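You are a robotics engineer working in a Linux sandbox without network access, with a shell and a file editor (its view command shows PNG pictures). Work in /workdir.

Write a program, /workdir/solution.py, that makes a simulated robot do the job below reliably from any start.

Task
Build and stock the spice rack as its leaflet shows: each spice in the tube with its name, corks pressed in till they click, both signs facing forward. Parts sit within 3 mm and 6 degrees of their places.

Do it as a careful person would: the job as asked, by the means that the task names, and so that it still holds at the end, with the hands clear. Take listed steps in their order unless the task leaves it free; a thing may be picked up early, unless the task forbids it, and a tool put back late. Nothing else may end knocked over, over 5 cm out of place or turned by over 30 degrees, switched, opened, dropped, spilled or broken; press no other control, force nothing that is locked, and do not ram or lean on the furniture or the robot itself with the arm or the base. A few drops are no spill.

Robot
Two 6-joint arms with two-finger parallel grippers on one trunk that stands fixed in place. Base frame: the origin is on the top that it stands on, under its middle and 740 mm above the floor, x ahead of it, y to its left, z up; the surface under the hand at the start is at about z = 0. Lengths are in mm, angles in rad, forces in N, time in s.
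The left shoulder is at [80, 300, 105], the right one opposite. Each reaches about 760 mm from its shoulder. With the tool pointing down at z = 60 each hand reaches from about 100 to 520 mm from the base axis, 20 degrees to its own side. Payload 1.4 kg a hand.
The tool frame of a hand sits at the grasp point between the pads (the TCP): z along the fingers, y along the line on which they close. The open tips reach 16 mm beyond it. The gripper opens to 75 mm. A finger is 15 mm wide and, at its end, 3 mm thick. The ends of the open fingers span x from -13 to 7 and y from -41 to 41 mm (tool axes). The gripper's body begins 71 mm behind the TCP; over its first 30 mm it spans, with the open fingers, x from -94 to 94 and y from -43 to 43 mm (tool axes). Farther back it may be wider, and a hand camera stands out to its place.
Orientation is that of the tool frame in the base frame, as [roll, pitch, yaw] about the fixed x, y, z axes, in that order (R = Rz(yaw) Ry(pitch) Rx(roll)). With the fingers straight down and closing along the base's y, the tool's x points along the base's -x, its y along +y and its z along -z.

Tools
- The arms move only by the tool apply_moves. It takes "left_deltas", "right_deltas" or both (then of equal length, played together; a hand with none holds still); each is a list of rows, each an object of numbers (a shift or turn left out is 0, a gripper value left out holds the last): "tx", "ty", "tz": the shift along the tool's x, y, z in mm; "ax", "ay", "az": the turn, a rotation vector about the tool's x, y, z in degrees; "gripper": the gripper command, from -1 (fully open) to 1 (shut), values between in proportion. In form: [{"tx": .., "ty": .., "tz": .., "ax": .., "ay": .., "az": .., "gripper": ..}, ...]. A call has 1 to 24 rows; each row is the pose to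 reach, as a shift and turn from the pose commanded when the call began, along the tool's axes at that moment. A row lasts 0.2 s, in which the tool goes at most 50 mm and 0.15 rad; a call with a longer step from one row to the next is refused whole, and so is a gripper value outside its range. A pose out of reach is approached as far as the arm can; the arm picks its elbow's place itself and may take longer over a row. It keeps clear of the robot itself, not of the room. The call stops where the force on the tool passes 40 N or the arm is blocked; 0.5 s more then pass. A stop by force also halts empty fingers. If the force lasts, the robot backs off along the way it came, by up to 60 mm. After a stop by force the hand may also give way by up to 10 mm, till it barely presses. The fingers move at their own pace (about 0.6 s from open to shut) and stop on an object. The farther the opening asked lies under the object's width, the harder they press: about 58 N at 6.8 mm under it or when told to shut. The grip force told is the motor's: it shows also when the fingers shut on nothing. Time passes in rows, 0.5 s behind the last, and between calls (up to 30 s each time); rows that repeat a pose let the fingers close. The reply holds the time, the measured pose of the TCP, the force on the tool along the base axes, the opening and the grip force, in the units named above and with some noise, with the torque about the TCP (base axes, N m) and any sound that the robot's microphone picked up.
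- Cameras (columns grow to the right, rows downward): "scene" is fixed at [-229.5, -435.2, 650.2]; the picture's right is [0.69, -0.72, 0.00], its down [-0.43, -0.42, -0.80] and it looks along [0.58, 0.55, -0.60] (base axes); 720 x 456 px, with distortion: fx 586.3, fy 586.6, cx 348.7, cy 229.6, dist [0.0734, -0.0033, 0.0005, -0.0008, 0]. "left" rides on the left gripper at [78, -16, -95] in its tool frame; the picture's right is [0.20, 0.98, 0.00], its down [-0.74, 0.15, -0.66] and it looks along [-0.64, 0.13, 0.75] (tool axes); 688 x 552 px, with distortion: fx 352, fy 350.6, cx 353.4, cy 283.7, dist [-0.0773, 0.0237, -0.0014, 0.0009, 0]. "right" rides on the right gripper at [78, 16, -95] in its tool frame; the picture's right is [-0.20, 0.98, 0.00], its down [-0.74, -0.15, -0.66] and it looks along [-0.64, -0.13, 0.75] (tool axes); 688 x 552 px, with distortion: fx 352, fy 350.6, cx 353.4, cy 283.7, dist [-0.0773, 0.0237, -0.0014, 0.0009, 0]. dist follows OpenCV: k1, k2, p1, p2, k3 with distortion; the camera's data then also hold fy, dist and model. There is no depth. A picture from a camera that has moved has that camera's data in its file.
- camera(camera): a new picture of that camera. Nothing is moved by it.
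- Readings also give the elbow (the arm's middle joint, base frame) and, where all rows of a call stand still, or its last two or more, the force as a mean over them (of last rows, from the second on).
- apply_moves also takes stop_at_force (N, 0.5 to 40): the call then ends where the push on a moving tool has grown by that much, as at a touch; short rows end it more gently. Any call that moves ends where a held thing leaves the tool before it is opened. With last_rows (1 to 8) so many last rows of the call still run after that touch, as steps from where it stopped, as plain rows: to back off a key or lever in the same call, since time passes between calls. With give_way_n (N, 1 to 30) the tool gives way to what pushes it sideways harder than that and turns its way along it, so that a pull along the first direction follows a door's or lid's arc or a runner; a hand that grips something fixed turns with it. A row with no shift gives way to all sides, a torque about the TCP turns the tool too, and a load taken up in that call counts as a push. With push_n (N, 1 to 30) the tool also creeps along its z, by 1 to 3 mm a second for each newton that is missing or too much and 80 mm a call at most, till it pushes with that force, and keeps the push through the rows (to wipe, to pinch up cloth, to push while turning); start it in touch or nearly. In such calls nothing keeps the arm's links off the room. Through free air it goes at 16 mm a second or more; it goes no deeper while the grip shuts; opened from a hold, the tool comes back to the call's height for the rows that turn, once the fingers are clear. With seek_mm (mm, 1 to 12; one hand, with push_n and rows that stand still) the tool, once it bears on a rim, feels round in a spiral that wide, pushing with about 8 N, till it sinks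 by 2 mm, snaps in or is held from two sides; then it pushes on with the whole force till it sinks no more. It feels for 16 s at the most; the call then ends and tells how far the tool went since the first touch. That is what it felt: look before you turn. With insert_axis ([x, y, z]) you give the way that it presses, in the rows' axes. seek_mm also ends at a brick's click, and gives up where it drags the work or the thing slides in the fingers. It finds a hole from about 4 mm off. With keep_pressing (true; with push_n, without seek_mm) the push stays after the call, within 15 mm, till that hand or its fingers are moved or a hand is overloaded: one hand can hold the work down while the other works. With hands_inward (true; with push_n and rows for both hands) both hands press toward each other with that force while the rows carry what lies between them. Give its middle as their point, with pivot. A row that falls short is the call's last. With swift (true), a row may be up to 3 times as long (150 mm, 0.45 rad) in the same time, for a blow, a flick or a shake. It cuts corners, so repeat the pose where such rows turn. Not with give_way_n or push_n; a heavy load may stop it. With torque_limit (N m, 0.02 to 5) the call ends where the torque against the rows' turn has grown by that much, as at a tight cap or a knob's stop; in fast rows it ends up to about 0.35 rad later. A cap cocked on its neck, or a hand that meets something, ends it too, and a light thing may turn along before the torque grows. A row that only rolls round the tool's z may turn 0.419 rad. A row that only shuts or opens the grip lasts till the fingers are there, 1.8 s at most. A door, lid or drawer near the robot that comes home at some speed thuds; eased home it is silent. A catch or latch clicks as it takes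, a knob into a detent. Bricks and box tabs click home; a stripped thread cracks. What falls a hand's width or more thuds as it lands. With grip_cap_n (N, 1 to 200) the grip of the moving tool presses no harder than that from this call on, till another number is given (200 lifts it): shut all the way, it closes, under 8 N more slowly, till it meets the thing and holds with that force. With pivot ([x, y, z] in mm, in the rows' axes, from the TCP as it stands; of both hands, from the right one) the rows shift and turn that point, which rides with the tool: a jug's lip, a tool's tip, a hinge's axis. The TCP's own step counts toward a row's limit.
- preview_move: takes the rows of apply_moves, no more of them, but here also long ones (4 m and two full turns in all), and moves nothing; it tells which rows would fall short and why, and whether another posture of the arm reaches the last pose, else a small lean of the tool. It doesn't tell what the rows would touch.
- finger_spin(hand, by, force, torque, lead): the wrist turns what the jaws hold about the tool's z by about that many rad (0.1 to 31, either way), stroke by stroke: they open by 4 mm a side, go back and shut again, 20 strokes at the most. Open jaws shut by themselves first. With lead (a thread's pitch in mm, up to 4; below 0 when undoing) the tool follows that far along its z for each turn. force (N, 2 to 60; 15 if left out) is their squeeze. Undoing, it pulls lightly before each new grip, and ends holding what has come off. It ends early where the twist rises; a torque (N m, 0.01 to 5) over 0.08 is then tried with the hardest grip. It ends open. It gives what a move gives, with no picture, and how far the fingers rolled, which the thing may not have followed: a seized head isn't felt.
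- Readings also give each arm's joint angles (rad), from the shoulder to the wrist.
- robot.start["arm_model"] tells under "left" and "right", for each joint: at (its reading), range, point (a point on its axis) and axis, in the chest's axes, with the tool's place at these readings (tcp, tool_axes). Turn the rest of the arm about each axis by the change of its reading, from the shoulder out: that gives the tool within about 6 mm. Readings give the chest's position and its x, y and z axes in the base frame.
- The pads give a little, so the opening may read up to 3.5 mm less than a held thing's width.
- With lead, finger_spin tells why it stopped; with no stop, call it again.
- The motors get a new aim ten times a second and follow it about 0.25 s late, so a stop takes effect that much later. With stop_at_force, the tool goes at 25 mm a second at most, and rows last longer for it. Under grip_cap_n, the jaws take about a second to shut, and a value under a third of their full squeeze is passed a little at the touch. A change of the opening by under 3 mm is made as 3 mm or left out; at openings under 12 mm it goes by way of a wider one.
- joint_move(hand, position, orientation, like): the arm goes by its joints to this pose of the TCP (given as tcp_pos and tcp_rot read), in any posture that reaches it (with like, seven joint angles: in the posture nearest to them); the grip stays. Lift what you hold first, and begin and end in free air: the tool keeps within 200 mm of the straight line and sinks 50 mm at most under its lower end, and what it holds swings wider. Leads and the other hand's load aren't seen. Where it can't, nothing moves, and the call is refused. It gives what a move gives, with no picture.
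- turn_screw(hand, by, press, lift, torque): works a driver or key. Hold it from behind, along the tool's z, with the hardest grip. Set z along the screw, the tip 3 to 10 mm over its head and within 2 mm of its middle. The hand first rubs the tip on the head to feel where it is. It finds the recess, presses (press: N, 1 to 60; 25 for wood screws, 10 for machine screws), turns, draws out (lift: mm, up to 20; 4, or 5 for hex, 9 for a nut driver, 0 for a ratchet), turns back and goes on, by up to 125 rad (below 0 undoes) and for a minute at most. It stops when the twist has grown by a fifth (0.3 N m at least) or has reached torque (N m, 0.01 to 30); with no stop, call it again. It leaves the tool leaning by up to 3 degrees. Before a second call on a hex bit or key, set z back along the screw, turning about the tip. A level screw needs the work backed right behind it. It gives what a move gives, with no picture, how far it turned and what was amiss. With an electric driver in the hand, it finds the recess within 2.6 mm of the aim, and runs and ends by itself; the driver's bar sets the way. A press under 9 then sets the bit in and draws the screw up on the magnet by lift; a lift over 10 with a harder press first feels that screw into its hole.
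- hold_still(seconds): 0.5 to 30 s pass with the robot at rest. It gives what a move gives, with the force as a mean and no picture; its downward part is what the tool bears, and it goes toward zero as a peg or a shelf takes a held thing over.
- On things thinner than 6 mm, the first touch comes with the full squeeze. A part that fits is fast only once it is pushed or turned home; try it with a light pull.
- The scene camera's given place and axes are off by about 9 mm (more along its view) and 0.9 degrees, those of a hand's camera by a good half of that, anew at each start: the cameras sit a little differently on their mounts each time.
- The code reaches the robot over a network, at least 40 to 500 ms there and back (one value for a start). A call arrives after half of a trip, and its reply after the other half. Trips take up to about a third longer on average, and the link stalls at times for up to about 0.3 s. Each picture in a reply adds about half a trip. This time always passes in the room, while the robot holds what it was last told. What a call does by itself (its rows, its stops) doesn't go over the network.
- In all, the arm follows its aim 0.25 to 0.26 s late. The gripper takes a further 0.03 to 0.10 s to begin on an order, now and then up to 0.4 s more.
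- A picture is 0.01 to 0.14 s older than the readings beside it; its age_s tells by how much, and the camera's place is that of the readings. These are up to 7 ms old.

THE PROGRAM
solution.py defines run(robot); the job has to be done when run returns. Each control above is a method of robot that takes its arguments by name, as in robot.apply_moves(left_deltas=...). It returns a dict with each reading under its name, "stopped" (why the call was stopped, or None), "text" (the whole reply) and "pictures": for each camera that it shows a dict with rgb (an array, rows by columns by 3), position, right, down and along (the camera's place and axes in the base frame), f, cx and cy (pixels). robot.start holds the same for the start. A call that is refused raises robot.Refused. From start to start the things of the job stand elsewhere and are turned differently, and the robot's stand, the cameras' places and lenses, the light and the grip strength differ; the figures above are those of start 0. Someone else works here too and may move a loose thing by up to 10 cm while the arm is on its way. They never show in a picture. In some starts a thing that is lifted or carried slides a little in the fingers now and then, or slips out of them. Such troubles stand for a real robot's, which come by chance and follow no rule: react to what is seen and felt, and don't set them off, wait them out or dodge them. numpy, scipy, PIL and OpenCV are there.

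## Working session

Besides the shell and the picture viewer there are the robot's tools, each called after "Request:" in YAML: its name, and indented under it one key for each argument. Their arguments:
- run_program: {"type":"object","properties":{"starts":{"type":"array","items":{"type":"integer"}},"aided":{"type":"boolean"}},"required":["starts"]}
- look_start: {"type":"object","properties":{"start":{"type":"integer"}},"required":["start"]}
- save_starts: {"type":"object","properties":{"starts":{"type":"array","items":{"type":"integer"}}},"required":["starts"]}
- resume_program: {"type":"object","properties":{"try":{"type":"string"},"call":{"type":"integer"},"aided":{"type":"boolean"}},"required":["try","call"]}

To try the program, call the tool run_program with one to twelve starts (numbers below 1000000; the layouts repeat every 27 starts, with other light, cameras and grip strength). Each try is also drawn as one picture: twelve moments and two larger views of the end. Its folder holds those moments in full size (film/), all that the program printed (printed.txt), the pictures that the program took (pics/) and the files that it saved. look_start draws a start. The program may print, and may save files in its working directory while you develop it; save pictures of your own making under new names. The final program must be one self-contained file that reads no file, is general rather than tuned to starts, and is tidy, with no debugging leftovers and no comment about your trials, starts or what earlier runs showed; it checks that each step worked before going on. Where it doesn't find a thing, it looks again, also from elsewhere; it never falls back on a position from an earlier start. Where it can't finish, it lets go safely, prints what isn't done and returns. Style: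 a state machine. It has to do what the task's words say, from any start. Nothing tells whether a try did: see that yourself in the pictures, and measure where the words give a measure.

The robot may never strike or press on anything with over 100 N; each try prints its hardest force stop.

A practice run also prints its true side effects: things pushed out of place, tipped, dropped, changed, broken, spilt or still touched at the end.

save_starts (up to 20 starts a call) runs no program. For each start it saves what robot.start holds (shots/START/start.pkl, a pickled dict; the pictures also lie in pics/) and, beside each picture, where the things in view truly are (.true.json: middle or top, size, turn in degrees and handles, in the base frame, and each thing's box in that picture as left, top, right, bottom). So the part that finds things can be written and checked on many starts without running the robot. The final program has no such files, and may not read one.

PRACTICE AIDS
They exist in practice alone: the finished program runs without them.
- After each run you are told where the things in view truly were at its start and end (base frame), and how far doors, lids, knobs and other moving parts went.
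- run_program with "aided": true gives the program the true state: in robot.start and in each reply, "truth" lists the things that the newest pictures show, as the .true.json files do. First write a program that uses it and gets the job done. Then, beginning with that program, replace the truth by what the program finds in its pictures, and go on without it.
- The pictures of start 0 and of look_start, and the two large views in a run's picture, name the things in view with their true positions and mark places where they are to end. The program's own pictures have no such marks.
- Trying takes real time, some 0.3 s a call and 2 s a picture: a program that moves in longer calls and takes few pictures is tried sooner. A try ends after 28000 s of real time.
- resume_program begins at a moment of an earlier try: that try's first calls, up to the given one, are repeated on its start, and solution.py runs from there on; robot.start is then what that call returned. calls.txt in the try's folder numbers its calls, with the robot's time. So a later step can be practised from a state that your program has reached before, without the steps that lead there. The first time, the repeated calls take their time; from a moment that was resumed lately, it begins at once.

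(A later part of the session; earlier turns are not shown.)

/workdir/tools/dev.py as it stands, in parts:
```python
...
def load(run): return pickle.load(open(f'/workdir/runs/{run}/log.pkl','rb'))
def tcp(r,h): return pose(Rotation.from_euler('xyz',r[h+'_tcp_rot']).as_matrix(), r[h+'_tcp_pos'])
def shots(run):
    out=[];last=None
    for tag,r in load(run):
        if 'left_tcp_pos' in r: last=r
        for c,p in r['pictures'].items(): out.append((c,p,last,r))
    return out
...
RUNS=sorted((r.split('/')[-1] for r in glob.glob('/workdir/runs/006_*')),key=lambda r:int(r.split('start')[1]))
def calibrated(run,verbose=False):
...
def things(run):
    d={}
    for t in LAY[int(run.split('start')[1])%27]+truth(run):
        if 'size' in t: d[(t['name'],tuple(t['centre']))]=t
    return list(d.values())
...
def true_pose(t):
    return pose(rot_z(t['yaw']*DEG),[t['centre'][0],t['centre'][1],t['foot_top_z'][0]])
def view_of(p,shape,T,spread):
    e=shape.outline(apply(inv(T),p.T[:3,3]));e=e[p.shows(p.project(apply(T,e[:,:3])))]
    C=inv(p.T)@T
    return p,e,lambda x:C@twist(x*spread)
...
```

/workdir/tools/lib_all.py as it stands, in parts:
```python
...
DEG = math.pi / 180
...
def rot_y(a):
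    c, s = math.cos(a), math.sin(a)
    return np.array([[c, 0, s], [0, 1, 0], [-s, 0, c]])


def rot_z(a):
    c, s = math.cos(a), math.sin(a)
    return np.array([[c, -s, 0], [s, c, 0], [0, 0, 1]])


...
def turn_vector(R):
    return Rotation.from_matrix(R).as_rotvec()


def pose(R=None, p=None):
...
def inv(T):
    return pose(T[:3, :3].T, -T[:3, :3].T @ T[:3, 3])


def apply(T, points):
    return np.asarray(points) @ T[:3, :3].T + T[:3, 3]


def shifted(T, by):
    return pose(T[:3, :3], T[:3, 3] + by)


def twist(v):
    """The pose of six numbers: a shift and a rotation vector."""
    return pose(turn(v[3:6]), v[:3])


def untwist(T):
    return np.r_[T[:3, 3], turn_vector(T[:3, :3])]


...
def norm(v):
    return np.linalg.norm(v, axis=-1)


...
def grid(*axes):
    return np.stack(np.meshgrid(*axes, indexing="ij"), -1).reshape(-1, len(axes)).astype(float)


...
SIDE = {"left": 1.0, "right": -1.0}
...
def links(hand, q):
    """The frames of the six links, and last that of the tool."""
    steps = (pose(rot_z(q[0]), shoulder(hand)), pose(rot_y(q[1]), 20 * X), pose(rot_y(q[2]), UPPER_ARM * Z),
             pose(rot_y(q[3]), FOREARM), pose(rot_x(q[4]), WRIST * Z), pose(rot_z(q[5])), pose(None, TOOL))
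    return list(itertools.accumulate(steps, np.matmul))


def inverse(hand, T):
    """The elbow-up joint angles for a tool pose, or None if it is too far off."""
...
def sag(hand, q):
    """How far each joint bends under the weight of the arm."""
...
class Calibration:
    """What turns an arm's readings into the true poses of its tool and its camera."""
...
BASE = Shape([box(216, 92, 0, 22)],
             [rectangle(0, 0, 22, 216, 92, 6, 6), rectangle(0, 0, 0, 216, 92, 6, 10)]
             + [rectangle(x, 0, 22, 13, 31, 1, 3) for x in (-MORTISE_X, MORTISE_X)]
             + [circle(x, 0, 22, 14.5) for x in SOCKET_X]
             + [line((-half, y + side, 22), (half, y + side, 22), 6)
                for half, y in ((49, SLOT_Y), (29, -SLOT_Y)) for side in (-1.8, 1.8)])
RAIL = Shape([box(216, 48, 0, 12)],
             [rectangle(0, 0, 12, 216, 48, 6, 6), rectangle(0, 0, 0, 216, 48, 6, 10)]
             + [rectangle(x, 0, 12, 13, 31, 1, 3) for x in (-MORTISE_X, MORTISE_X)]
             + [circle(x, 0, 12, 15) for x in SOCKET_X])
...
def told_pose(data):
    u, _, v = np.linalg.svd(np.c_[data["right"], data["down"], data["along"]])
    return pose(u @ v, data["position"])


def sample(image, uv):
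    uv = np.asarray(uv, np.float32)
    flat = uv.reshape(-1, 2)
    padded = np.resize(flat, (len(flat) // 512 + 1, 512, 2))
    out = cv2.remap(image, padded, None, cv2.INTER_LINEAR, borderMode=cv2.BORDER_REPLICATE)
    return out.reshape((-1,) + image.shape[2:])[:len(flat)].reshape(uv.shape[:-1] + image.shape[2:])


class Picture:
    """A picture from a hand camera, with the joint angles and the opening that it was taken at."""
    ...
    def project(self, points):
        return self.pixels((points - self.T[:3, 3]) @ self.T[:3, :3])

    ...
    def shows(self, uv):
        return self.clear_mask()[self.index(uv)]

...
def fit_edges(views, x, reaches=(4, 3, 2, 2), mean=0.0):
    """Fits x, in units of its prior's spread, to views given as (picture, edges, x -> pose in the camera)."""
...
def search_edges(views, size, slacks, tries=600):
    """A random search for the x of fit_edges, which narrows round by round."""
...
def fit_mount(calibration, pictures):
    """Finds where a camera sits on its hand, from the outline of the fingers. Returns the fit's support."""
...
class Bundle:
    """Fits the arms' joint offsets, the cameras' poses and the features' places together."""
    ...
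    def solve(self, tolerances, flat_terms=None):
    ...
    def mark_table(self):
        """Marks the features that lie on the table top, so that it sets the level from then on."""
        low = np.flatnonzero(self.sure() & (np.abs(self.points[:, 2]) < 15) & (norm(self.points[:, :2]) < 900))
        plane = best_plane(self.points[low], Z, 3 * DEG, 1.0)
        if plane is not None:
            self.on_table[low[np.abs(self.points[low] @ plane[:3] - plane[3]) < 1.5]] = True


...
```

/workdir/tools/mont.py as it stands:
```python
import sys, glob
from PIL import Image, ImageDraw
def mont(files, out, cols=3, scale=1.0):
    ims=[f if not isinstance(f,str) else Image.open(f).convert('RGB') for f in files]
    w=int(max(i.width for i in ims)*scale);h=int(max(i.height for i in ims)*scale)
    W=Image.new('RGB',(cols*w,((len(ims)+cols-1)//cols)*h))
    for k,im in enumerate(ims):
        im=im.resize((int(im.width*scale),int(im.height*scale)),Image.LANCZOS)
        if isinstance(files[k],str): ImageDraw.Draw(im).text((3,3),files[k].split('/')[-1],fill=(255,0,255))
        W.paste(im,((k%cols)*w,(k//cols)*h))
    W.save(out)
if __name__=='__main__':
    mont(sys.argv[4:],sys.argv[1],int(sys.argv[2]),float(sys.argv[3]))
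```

```bash
cd /workdir && cat > /tmp/a.py <<'E'
from dev import *
for s in (0,1,3,6,9,11,13):
    st=pickle.load(open(f'/workdir/shots/{s}/start.pkl','rb'))
    if s==0: print(st.keys()); print(st['arm_model']['left'])
    print(s,st['chest position'],st['chest axes'])
    for h in SIDE:
        m=st['arm_model'][h];J=m['joints'] if isinstance(m,dict) and 'joints' in m else m
        q=np.array(st[h+'_joint angles']);sg=-SIDE[h];a=np.array([sg*q[0],q[1],q[3],q[4],sg*(q[5]-math.pi/2),sg*q[6]])
        print('   ',h,J[0]['point'],J[0]['axis'],J[1]['point'],untwist(inv(links(h,a)[-1])@tcp(st,h))*[1,1,1,57.3,57.3,57.3])
E
tools/py /tmp/a.py
```

```text
dict_keys(['stopped', 'text', 't', 'left_tcp_pos', 'left_tcp_rot', 'left_force', 'left_wrist_torque', 'left_finger_gap', 'left_gripper_force', 'left_joint angles', 'left_elbow', 'right_tcp_pos', 'right_tcp_rot', 'right_force', 'right_wrist_torque', 'right_finger_gap', 'right_gripper_force', 'right_joint angles', 'right_elbow', 'chest position', 'chest axes', 'pictures', 'arm_model'])
{'at': [0.00716, 0.45239, 0.0, 1.31022, 1.40639, 1.56661, 0.00716], 'range': [[-2.58309, 3.01942], [-1.53589, 2.05949], [0.0, 0.0], [0.03491, 3.05433], [-1.53589, 1.53589], [0.03491, 3.10669], [-2.05949, 2.05949]], 'point': [[60.0, 300.0, -40.9], [80.0, 299.8, 0.0], [80.0, 299.8, 0.0], [195.4, 299.0, 237.5], [447.4, 297.2, 249.6], [484.8, 297.0, 174.6], [444.3, 297.1, 140.4]], 'axis': [[0.0, 0.0, -1.0], [0.0072, 1.0, 0.0], [0.0, 0.0, 0.0], [0.0072, 1.0, 0.0], [0.0072, 1.0, 0.0], [0.9996, -0.0072, -0.0275], [0.0275, 0.004, 0.9996]], 'slides': [False, False, False, False, False, False, False], 'tcp': [396.8, 296.6, 10.6], 'tool_axes': [[-0.9996, 0.0001, 0.0275], [-0.0001, 1.0, -0.004], [-0.0275, -0.004, -0.9996]]}
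0 [0.0, -0.1, 105.0] [[1.0, 0.0, 0.0], [0.0, 1.0, 0.0], [0.0, 0.0, 1.0]]Traceback (most recent call last):
  File "/tmp/a.py", line 9, in <module>
    print('   ',h,J[0]['point'],J[0]['axis'],J[1]['point'],untwist(inv(links(h,a)[-1])@tcp(st,h))*[1,1,1,57.3,57.3,57.3])
                  ~^^^
KeyError: 0
```

```bash
cd /workdir && cat > /tmp/a.py <<'E'
from dev import *
for s in (0,1,3,6,9,11,13):
    st=pickle.load(open(f'/workdir/shots/{s}/start.pkl','rb'))
    print(s,st['chest position'],st['chest axes'])
    for h in SIDE:
        m=st['arm_model'][h]
        q=np.array(st[h+'_joint angles']);sg=-SIDE[h];a=np.array([sg*q[0],q[1],q[3],q[4],sg*(q[5]-math.pi/2),sg*q[6]])
        print('   ',h,m['point'][0],m['axis'][0],m['point'][1],untwist(inv(links(h,a)[-1])@tcp(st,h))*[1,1,1,57.3,57.3,57.3])
# where do the mounting plates and the pole stand in the calibrated frame?
ims=[]
for run in ('006_start0','006_start3','006_start1','006_start9'):
    cal,b=calibrated(run)
    xs=np.arange(-80,240,1.0);ys=np.arange(420,-420,-1.0);P=np.stack([*np.meshgrid(xs,ys),np.zeros((len(ys),len(xs)))],-1)
    acc=[]
    for p in b.pictures:
        uv=p.project(P).astype(np.float32);im=sample(p.rgb,uv).astype(np.float32);im[~p.shows(uv)]=np.nan;im[norm(P-p.T[:3,3])>480]=np.nan;acc.append(im)
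    warnings.simplefilter('ignore');im=np.nan_to_num(np.nanmedian(np.array(acc),0)).astype(np.uint8)
    for y in (300,0,-300): cv2.drawMarker(im,(80+(60 if y else 0),420-y),(0,255,255),cv2.MARKER_CROSS,160,1)
    ims.append(Image.fromarray(im))
mont(ims,'/workdir/view/a.png',4,1.2)
E
tools/py /tmp/a.py
```

```text
0 [0.0, -0.1, 105.0] [[1.0, 0.0, 0.0], [0.0, 1.0, 0.0], [0.0, 0.0, 1.0]]
    left [60.0, 300.0, -40.9] [0.0, 0.0, -1.0] [80.0, 299.8, 0.0] [-0.36 -0.41 -0.08 -0.   -0.02  0.02]
    right [60.0, -300.0, -40.9] [0.0, 0.0, 1.0] [80.0, -299.9, 0.0] [ 0.   -0.17  0.48 -0.06  0.09  0.09]
1 [0.1, -0.1, 105.0] [[1.0, 0.0, 0.0], [0.0, 1.0, 0.0], [0.0, 0.0, 1.0]]
    left [60.0, 300.0, -40.9] [0.0, 0.0, -1.0] [80.0, 299.8, 0.0] [ 0.02  0.07 -0.04  0.05 -0.03 -0.02]
    right [60.0, -300.0, -40.9] [0.0, 0.0, 1.0] [80.0, -299.8, 0.0] [ 0.35 -0.18 -0.15 -0.06  0.03  0.02]
3 [-0.0, -0.0, 105.0] [[1.0, 0.0, 0.0], [0.0, 1.0, 0.0], [0.0, 0.0, 1.0]]
    left [60.0, 300.0, -40.9] [0.0, 0.0, -1.0] [80.0, 299.8, 0.0] [-0.02  0.03  0.11 -0.   -0.02  0.02]
    right [60.0, -300.0, -40.9] [0.0, 0.0, 1.0] [80.0, -299.8, 0.0] [-0.03 -0.16 -0.29  0.01 -0.03  0.14]
6 [0.1, 0.1, 105.1] [[1.0, 0.0, 0.0], [0.0, 1.0, 0.0], [0.0, 0.0, 1.0]]
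    left [60.0, 300.0, -40.9] [0.0, 0.0, -1.0] [80.0, 299.9, 0.0] [-0.26 -0.   -0.22  0.   -0.03 -0.08]
    right [60.0, -300.0, -40.9] [0.0, 0.0, 1.0] [80.0, -299.8, 0.0] [ 0.04 -0.19  0.   -0.   -0.03  0.03]
9 [-0.0, -0.1, 104.9] [[1.0, 0.0, 0.0], [0.0, 1.0, 0.0], [0.0, 0.0, 1.0]]
    left [60.0, 300.0, -40.9] [0.0, 0.0, -1.0] [69.4, 317.7, 0.0] [-0.28 -0.2   0.17 -0.01  0.    0.03]
    right [60.0, -300.0, -40.9] [0.0, 0.0, 1.0] [80.0, -299.8, 0.0] [-0.04 -0.12 -0.09  0.   -0.02 -0.02]
11 [0.1, 0.1, 105.1] [[1.0, 0.0, 0.0], [0.0, 1.0, 0.0], [0.0, 0.0, 1.0]]
    left [60.0, 300.0, -40.9] [0.0, 0.0, -1.0] [69.3, 317.7, 0.0] [-0.1   0.26 -0.14 -0.05 -0.06  0.02]
    right [60.0, -300.0, -40.9] [0.0, 0.0, 1.0] [80.0, -299.8, 0.0] [ 0.05 -0.25 -0.45  0.11 -0.08  0.03]
13 [-0.0, -0.0, 105.0] [[1.0, 0.0, 0.0], [0.0, 1.0, 0.0], [0.0, 0.0, 1.0]]
    left [60.0, 300.0, -40.9] [0.0, 0.0, -1.0] [80.0, 299.8, 0.0] [-0.12 -0.02  0.04 -0.01 -0.02 -0.02]
    right [60.0, -300.0, -40.9] [0.0, 0.0, 1.0] [80.0, -299.9, 0.0] [ 0.13  0.09 -0.28  0.1   0.03 -0.02]
```

View /workdir/view/a.png

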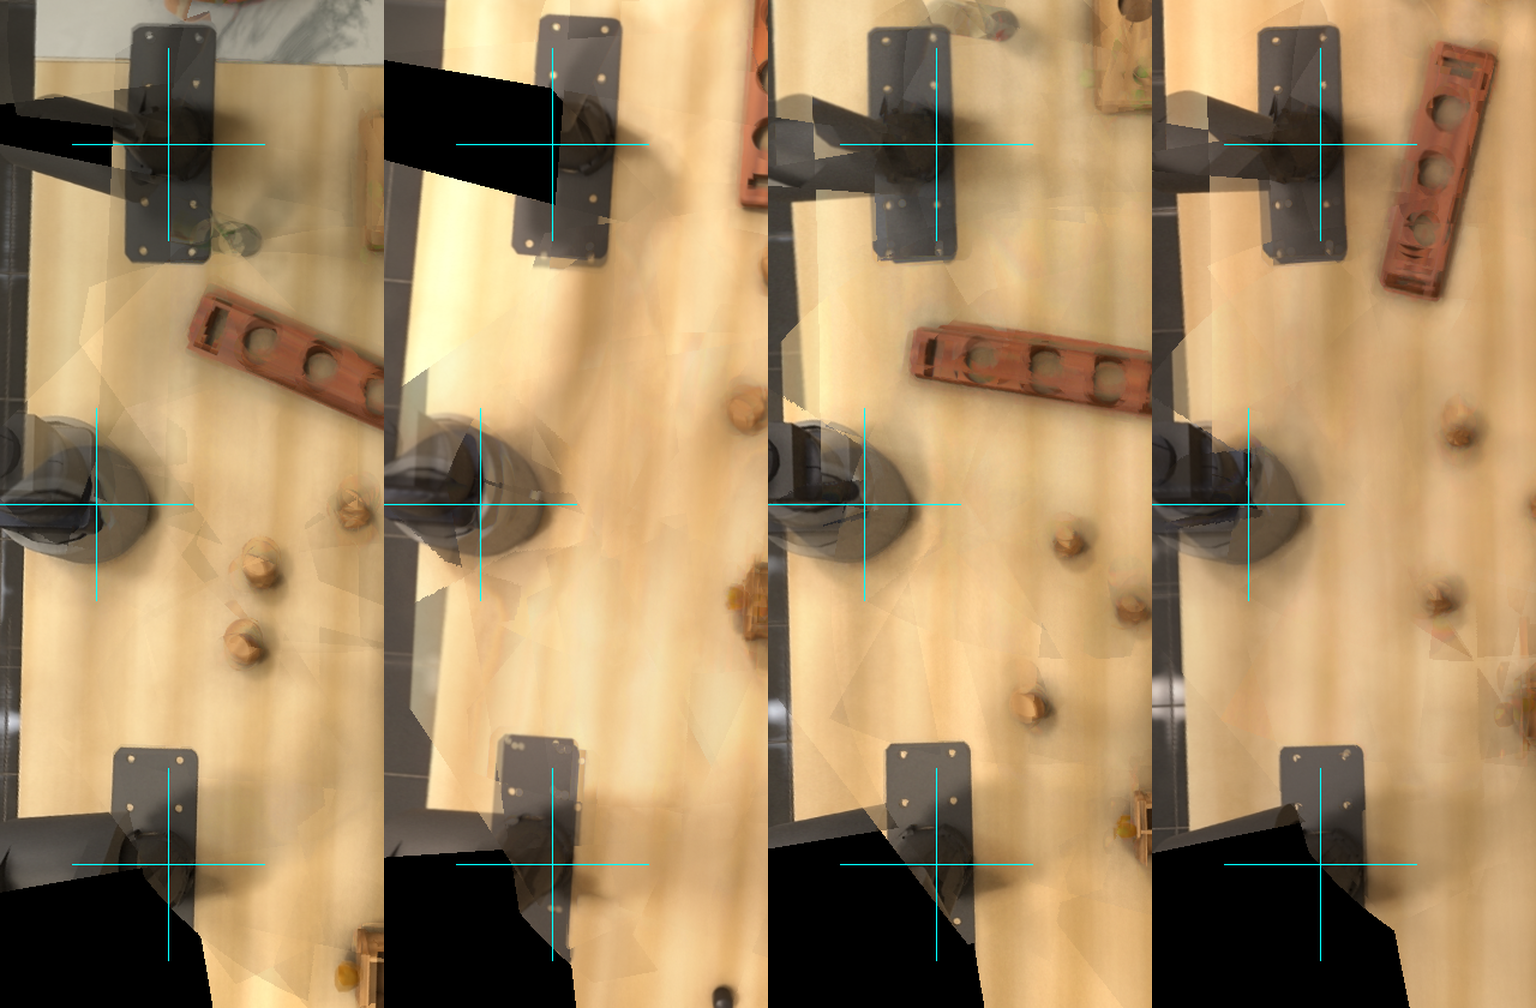

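```bash
cd /workdir && cat > tools/free.py <<'E'
from dev import *
def free(run):
    S=shots(run);cal={}
    for h in SIDE:
        M=[untwist(inv(tcp(s[2],h))@told_pose(s[1])) for s in S if s[0]==h];cal[h]=Calibration(h,twist(np.mean(M,0)))
        fit_mount(cal[h],[Picture(s[1],cal[h],s[2][h+'_finger_gap']) for s in S[3:9] if s[0]==h])
    mounts={h:cal[h].mount for h in SIDE}
    P=[Picture(s[1],cal[s[0]],s[2][s[0]+'_finger_gap']) for s in S[9:] if s[0]!='scene']
    lib_all.PICTURE_SPREAD=np.array([5,5,5,1.2*DEG,1.2*DEG,1.2*DEG])
    b=Bundle(P);b.solve((30,20,10,6,5,3,2,1,.7));b.mark_table();b.solve((3,1.5,.7,.6,.6))
    A=[];B=[]
    for name,shape in (('rack base',BASE),('top rail',RAIL)):
        t=[t for t in things(run) if t['name']==name][0];T=true_pose(t)
        sp=np.array([12,12,4,.5*DEG,.5*DEG,2*DEG])
        V=[view_of(p,shape,T,sp) for p in b.pictures];V=[v for v in V if len(v[1])>100]
        x=search_edges(V,6,(14,14,8,8,4,4),300);T2=T@twist(x*sp)
        # with a free scale
        def mk(p):
            p,e,_=view_of(p,shape,T2,sp);C=inv(p.T)@T2
            return p,e,lambda x:C@twist(x[:6]*sp)@np.diag([1+.02*x[6]]*3+[1])
        f=fit_edges([mk(v[0]) for v in V],np.zeros(7));T3=T2@twist(f.x[:6]*sp);s=1+.02*f.x[6]
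        pts=grid([-100,100],[-20,20],[shape.height]);A.append(apply(T3,pts*s));B.append(apply(T,pts))
        print(run,name,'%.2f scale %.4f'%(f.support,s),T3[:3,3]-T[:3,3],np.degrees(turn_vector(T3[:3,:3]@T[:3,:3].T)))
    A=np.vstack(A);B=np.vstack(B);a,c=A.mean(0),B.mean(0)
    za=(A-a)[:,0]+1j*(A-a)[:,1];zb=(B-c)[:,0]+1j*(B-c)[:,1];k=(zb*za.conj()).sum()/(abs(za)**2).sum()
    R=rot_z(np.angle(k));s=abs(k);print('  align scale %.4f'%s,'inl',(b.miss<1).mean(),'table',b.on_table.sum())
    n=np.bincount(b.seen_in,b.miss<1,len(P))
    out=[(p.hand,p.q,pose(R@p.T[:3,:3],s*R@(p.T[:3,3]-a)+c),n[i]) for i,p in enumerate(P)]
    pickle.dump((out,mounts),open(f'/workdir/runs/{run}/free.pkl','wb'));return out,mounts
if __name__=='__main__':
  for run in sys.argv[1:]:
    out,mounts=free(run)
    for h,q,T,n in out:
        qt=inverse(h,T@inv(mounts[h]))
        print('  ',h[0],'%3d'%n,np.degrees(q).round(0),np.degrees(qt-q-sag(h,q)))
E
tools/py tools/free.py 006_start1 006_start9
```

```text
006_start1 rack base 0.76 scale 0.9943 [-12.87   6.49  -0.74] [0.11 0.25 1.53]
006_start1 top rail 0.81 scale 0.9934 [-10.05   1.02  -0.55] [0.05 0.2  1.41]
  align scale 1.0047 inl 0.8691560412871888 table 143
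   l  74 [113.   1. 100.  80.  39. -54.] [-2.63 -2.36  2.66  1.16  2.73 -4.95]
   l  78 [91. -2. 91. 81. 22. 21.] [-2.31 -0.95  1.35  2.27  2.49 -4.22]
   l 156 [45.  3. 82. 80. 15. 80.] [-0.58  2.15 -2.21  3.47  3.06 -2.03]
   l 160 [25. -8. 94. 79.  0.  0.] [-0.42  2.26 -1.97  3.05  2.27 -1.73]
   l 122 [ 73. -28. 108.  78.  22. -74.] [-5.58  0.21  0.25  1.46  0.1  -6.84]
   l  89 [ 34.  -4.  95.  77.  32. -85.] [-1.01  2.43 -2.47  2.77  1.87 -2.62]
   l 216 [  9.   5.  82.  81.  18. -27.] [ 0.81  2.69 -3.26  3.82  2.18 -0.59]
   l 135 [-21. -16. 100.  83. -19.   3.] [ 2.56  1.5  -0.79  1.76  2.5   1.85]
   l  94 [-26. -13.  98.  80.   1. -16.] [ 2.87  1.5  -0.92  2.68  2.23  1.62]
   l 166 [  1.   2.  99.  74.  42. -77.] [ 0.85  3.37 -4.14  4.73  1.81 -0.06]
   l 174 [-18. -22. 109.  77.  25. -83.] [ 2.67  2.68 -1.73  3.61  2.08  1.6 ]
   l 126 [-47.  -4.  91.  79.  12.  -2.] [ 3.52  1.05 -0.79  3.75  2.19  2.34]
   l 162 [-52.   9.  81.  74. -19.  28.] [ 3.23  0.21 -0.02  2.32  2.6   2.41]
   l  11 [-99. -46. 115.  80. -19.  81.] [13.66 -2.27  0.47  2.46  9.95 12.36]
   r 118 [  4. -18. 103.  78.  -3. -82.] [-2.18 -0.3  -0.75  1.   -2.24  1.48]
   r  87 [ 17.   6.  81.  82.  18. -18.] [-0.96 -0.68 -0.18  0.52 -1.33  2.44]
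   r  90 [ -5. -12. 100.  82. -18.   4.] [-1.47 -0.36 -0.78  1.07 -1.5   2.2 ]
   r 147 [ 37. -13.  98.  80.   0.  -8.] [-0.75 -0.82 -0.07  0.86 -0.95  2.72]
   r 162 [ -4. -18. 110.  78. -37.  53.] [-1.25  0.06 -1.23  1.68 -1.34  1.94]
   r  89 [ 14.   4.  95.  76. -42.  78.] [-0.94  0.04 -1.26  1.79 -0.93  2.29]
   r 114 [ 26. -10. 111.  73. -47.  68.] [-1.14 -0.1  -1.03  1.97 -0.82  2.12]
   r  96 [ 47.  -4.  91.  79. -12.   3.] [-0.58 -0.78  0.19  0.73 -0.64  2.89]
   r 146 [ 58.   9.  81.  74.  19. -27.] [-0.56 -0.88  0.7   0.42 -0.9   2.69]
   r  51 [ 99. -46. 115.  80.  19. -81.] [ 2.41 -0.49 -0.37  2.16  0.45  5.19]
006_start9 rack base 0.79 scale 0.9973 [-10.03   8.18  -0.47] [0.15 0.11 1.68]
006_start9 top rail 0.75 scale 0.9970 [-9.63  2.81 -1.56] [-0.06 -0.18  1.22]
  align scale 1.0025 inl 0.8724617841660963 table 102
   l  52 [113.   1. 100.  81.  39. -54.] [-1.53 -1.85  0.4   2.1   2.32 -3.09]
   l  86 [91. -2. 91. 81. 23. 21.] [-0.98 -1.1   0.59  2.04  2.68 -2.36]
   l 129 [45.  3. 82. 80. 15. 80.] [-0.25  1.16 -2.05  3.16  2.57 -1.29]
   l 187 [25. -8. 94. 79.  0.  0.] [-0.56  1.37 -1.94  2.76  1.77 -1.42]
   l 104 [ 72. -28. 108.  78.  22. -74.] [-3.55 -0.35 -0.51  1.87  0.52 -4.37]
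   l 119 [ 34.  -4.  95.  77.  33. -84.] [-0.73  1.21 -1.98  2.09  1.41 -2.05]
   l 167 [  8.   5.  82.  81.  18. -27.] [ 0.31  1.77 -2.85  3.11  1.61 -0.74]
   l 298 [-22. -16. 100.  84. -19.   3.] [ 1.56  1.52 -1.34  2.06  2.    0.85]
   l 358 [-26. -13.  98.  80.   1. -16.] [ 1.82  1.56 -1.42  2.42  1.77  0.97]
   l  81 [  1.   2.  99.  75.  42. -77.] [ 0.53  2.3  -3.28  3.3   1.45 -0.4 ]
   l 113 [-18. -22. 109.  77.  25. -83.] [ 1.39  2.05 -1.74  2.66  1.46  0.58]
   l 130 [-47.  -4.  91.  79.  12.  -2.] [ 2.69  1.3  -1.32  3.16  2.11  1.82]
   l 162 [-52.   9.  81.  74. -19.  28.] [ 2.46  0.96 -1.08  2.46  2.48  1.84]
   l   3 [-99. -46. 115.  81. -19.  81.] [ 9.47 -1.82  0.11  2.25  7.53  8.62]
   r 260 [  4. -18. 103.  79.  -3. -82.] [-1.75 -2.17  0.57 -1.3  -3.1  -0.83]
   r 114 [ 17.   6.  81.  82.  18. -18.] [-0.58 -2.6   1.79 -2.36 -2.22  0.4 ]
   r 259 [ -5. -13. 100.  82. -18.   4.] [-1.31 -2.17  0.6  -1.46 -2.38 -0.31]
   r 289 [ 37. -13.  98.  80.   1.  -8.] [ 0.36 -2.37  1.22 -1.72 -1.61  1.24]
   r 281 [ -4. -18. 110.  78. -37.  53.] [-1.37 -1.78 -0.04 -0.51 -2.19 -0.52]
   r 136 [ 14.   4.  95.  76. -41.  78.] [-0.68 -1.95  0.62 -1.09 -1.77  0.19]
   r 113 [ 26. -10. 111.  73. -47.  68.] [-0.4  -2.07  0.46 -1.07 -1.63  0.7 ]
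   r 167 [ 47.  -4.  91.  79. -12.   3.] [ 0.31 -2.27  1.48 -2.   -1.46  1.25]
   r 165 [ 57.   9.  81.  74.  19. -27.] [ 0.41 -2.26  2.31 -2.26 -1.61  1.2 ]
   r  51 [ 99. -46. 115.  80.  18. -82.] [ 3.66 -0.37 -0.7   0.58  0.92  5.08]
```

```bash
cd /workdir && (tools/py tools/free.py 006_start0 006_start2 006_start3 006_start6 006_start11 | grep -v '^   [lr] ' & sleep 1; PYTHONPATH=$PYTHONPATH:/workdir/tools python tools/free.py 006_start13 006_start19 006_start21 006_start23 006_start16 | grep -v '^   [lr] '; wait) > /tmp/o.txt; grep align /tmp/o.txt
cat > /tmp/a.py <<'E'
from dev import *
from scipy.optimize import least_squares
for run in RUNS:
    out,mounts=pickle.load(open(f'/workdir/runs/{run}/free.pkl','rb'))
    for h in SIDE:
        D=[(q,T) for hh,q,T,n in out if hh==h and n>40]
        res=[]
        for variant in (0,1):
            def tool(q,x):
                if variant==0: return shifted(links(h,q+x[:6]*DEG+sag(h,q))[-1],x[6:9])
                q=inverse(h,shifted(links(h,q)[-1],x[6:9]));return links(h,q+x[:6]*DEG+sag(h,q))[-1]
            def f(x): return np.r_[np.ravel([untwist(inv(tool(q,x)@mounts[h]@twist(x[9:]*[1,1,1,DEG,DEG,DEG]))@T)*[1,1,1,200,200,200] for q,T in D]),x[:6]*.1,x[6:9]*.02,x[9:]*[1,1,1,2,2,2]]
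            r=least_squares(f,np.zeros(15),loss='soft_l1');e=r.fun[:-15].reshape(-1,6);res.append('%.2f/%.2f'%(e[:,:3].std(),e[:,3:].std()/200/DEG))
        x=r.x;T0=pose(rot_y(math.pi),[400,300*SIDE[h],120]);E=tool(inverse(h,T0),x)
        print(run[9:].ljust(2),h[0],res,x[:6].round(1),x[6:9].round(1),'err@start',(E[:3,3]-T0[:3,3]).round(1),x[9:].round(1))
E
tools/py /tmp/a.py
```

```text
  align scale 0.9979 inl 0.8959362987369577 table 249
  align scale 1.0029 inl 0.8808622196329741 table 180
  align scale 0.9954 inl 0.8681636282792352 table 38
  align scale 1.0032 inl 0.8777235772357723 table 38
  align scale 1.0007 inl 0.8565891472868217 table 89
  align scale 1.0020 inl 0.8554968795007201 table 174
  align scale 1.0053 inl 0.8854218671992012 table 231
  align scale 1.0029 inl 0.8977304567105632 table 308
  align scale 1.0068 inl 0.8703140830800405 table 31
  align scale 1.0012 inl 0.8726708074534162 table 0
0  l ['0.89/0.56', '0.88/0.58'] [ 0.2  0.1 -0.3 -1.6 -0.  -0.8] [-10.   -0.7   0.8] err@start [-3.1 -0.  -2.7] [ 0.1 -0.5 -0.5 -0.4  0.1  0. ]
0  r ['0.49/0.18', '0.45/0.19'] [ 0.4 -0.3 -0.8  3.   2.1 -3.2] [ 7.2  4.8 -4.4] err@start [-2.9 -1.4  0.1] [ 0.1 -0.2 -0.4 -0.1  0.  -0.1]
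1  l ['0.57/0.30', '0.63/0.35'] [ 0.8 -0.6 -0.1  4.5  2.5 -0.4] [17.1  2.3 -4. ] err@start [-2.3 -0.6  0.9] [ 0.1 -0.9 -1.1 -0.5  0.1  0. ]
1  r ['0.61/0.23', '0.61/0.22'] [-0.7  0.4 -1.2  1.1 -1.3  2.9] [-2.2 -3.1 -0.8] err@start [-2.8 -1.4 -0.2] [ 0.3 -0.8 -0.3 -0.3  0.  -0.2]
2  l ['0.76/0.46', '0.77/0.45'] [ 1.2 -0.  -0.3  0.2  3.3 -2.3] [-1.5  3.3  0.8] err@start [-1.7 -1.1 -0.3] [ 0.  -0.8 -0.8 -0.4  0.1  0.1]
2  r ['0.46/0.22', '0.46/0.22'] [ 0.  -0.4 -0.   0.8  1.3 -4.6] [1.4 4.1 0.5] err@start [-2.9 -3.2  0.5] [ 0.  -0.9 -0.8 -0.5 -0.  -0.1]
3  l ['1.04/0.25', '1.14/0.35'] [-0.7  0.2 -0.9 -3.6 -4.4  1.3] [-17.3  -9.2   0.9] err@start [ 0.9 -0.4 -1.1] [-0.1 -0.3 -1.  -0.4  0.   0.1]
3  r ['0.65/0.20', '0.63/0.19'] [ 0.2 -0.9 -0.2  5.8  0.5  1. ] [ 25.7  -2.8 -15.4] err@start [ 1.2 -2.2 -6.5] [ 0.  -0.3 -0.1 -0.4 -0.1 -0.1]
6  l ['0.86/0.39', '0.91/0.41'] [ 0.6 -0.1  0.1 -2.4  2.3 -2.9] [-11.3   4.9   2.7] err@start [-2.7 -0.3 -1.3] [-0.1 -0.9 -0.3 -0.5  0.1  0.2]
6  r ['0.45/0.11', '0.46/0.11'] [ 0.1 -0.6 -1.2  1.9  0.7 -2.1] [ 1.7  4.6 -7.4] err@start [-2.6  1.9 -1. ] [ 0.   0.1 -0.4 -0.1 -0.1 -0.1]
9  l ['0.94/0.22', '0.98/0.27'] [ 1.  -0.  -1.6  4.4  2.1  0.1] [11.4 -1.  -4.7] err@start [-1.6 -1.3  2.2] [ 0.  -1.  -0.3 -0.4 -0.   0. ]
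9  r ['0.61/0.36', '0.67/0.36'] [-0.4 -0.3 -1.5 -1.  -2.   0.7] [-6.5 -3.4 -4.1] err@start [ 2.4  0.7 -0.5] [ 0.1 -0.7 -0.9 -0.2  0.1 -0.1]
11 l ['0.50/0.15', '0.55/0.17'] [-0.1 -0.4 -0.1 -2.8 -0.2 -2. ] [-12.2   1.6   1.5] err@start [-1.1  0.4 -0.6] [ 0.  -0.1 -0.8 -0.4  0.1  0. ]
11 r ['0.46/0.15', '0.48/0.15'] [-0.2 -0.6 -0.3  2.5  1.  -0.4] [ 7.1  5.  -4.3] err@start [-3.3  0.6 -0.7] [ 0.1  0.1 -0.5 -0.2 -0.1 -0.2]
13 l ['0.81/0.41', '0.81/0.43'] [ 0.5 -0.  -1.2  2.4  2.4  0.4] [ 5.3  2.8 -2.4] err@start [-1.  -1.1  1.5] [ 0.1 -1.3 -0.7 -0.6  0.1  0. ]
13 r ['1.18/0.28', '1.14/0.29'] [ 0.3 -0.3 -1.7 -1.   1.7 -2.4] [-10.9   2.7  -3.7] err@start [-0.8 -2.1  0.9] [-0.5 -0.7 -1.2 -0.2 -0.   0.2]
16 l ['0.84/0.13', '0.83/0.13'] [ 0.9 -0.5  2.3 -0.7  2.6 -2. ] [7.  4.4 7.4] err@start [ 0.4  0.6 -1.1] [ 0.1  0.6 -0.3 -0.1 -0.  -0.1]
16 r ['0.41/0.11', '0.40/0.12'] [-0.5  0.2 -0.7  0.2 -1.9  0.8] [ 2.   3.6 -0.6] err@start [ 3.   6.4 -1.8] [ 0.1 -0.  -0.2 -0.4  0.1 -0.1]
19 l ['0.75/0.44', '0.76/0.44'] [ 0.3  0.2 -0.6  1.2  1.5  2.2] [ 1.2  1.2 -0.3] err@start [-2.4  0.2 -1.1] [ 0.1 -0.4 -1.2 -0.3  0.1  0.1]
19 r ['0.56/0.29', '0.67/0.33'] [-0.3 -0.  -2.  -0.9 -0.6  2.9] [-11.6  -2.   -3.2] err@start [-0.8 -0.   1. ] [-0.1 -0.9 -1.2 -0.3 -0.1 -0.1]
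21 l ['0.80/0.54', '0.81/0.55'] [ 0.6  0.3 -0.8  2.6  1.6  0. ] [ 5.7  1.1 -2. ] err@start [-3.  -0.2 -1.2] [-0.  -0.7 -0.4 -0.3  0.1  0.1]
21 r ['0.52/0.24', '0.52/0.25'] [-1.   0.  -0.8  1.4 -1.3 -1.4] [ 1.3  1.1 -1.7] err@start [-2.4 -1.9 -0.9] [ 0.5 -0.9 -0.4 -0.2  0.2 -0.2]
23 l ['1.09/0.26', '1.10/0.30'] [ 0.6  0.  -0.1  2.1  2.1 -0.1] [ 8.4  0.1 -1.1] err@start [-0.8 -2.6 -1.7] [ 0.1 -0.7 -0.7 -0.1  0.1  0. ]
23 r ['0.59/0.10', '0.60/0.11'] [-0.6  0.  -1.   3.  -1.   0.2] [ 6.5 -3.4 -6.5] err@start [-2.9 -4.1 -3.5] [ 0.  -0.7 -0.7 -0.1 -0.2 -0.2]
```

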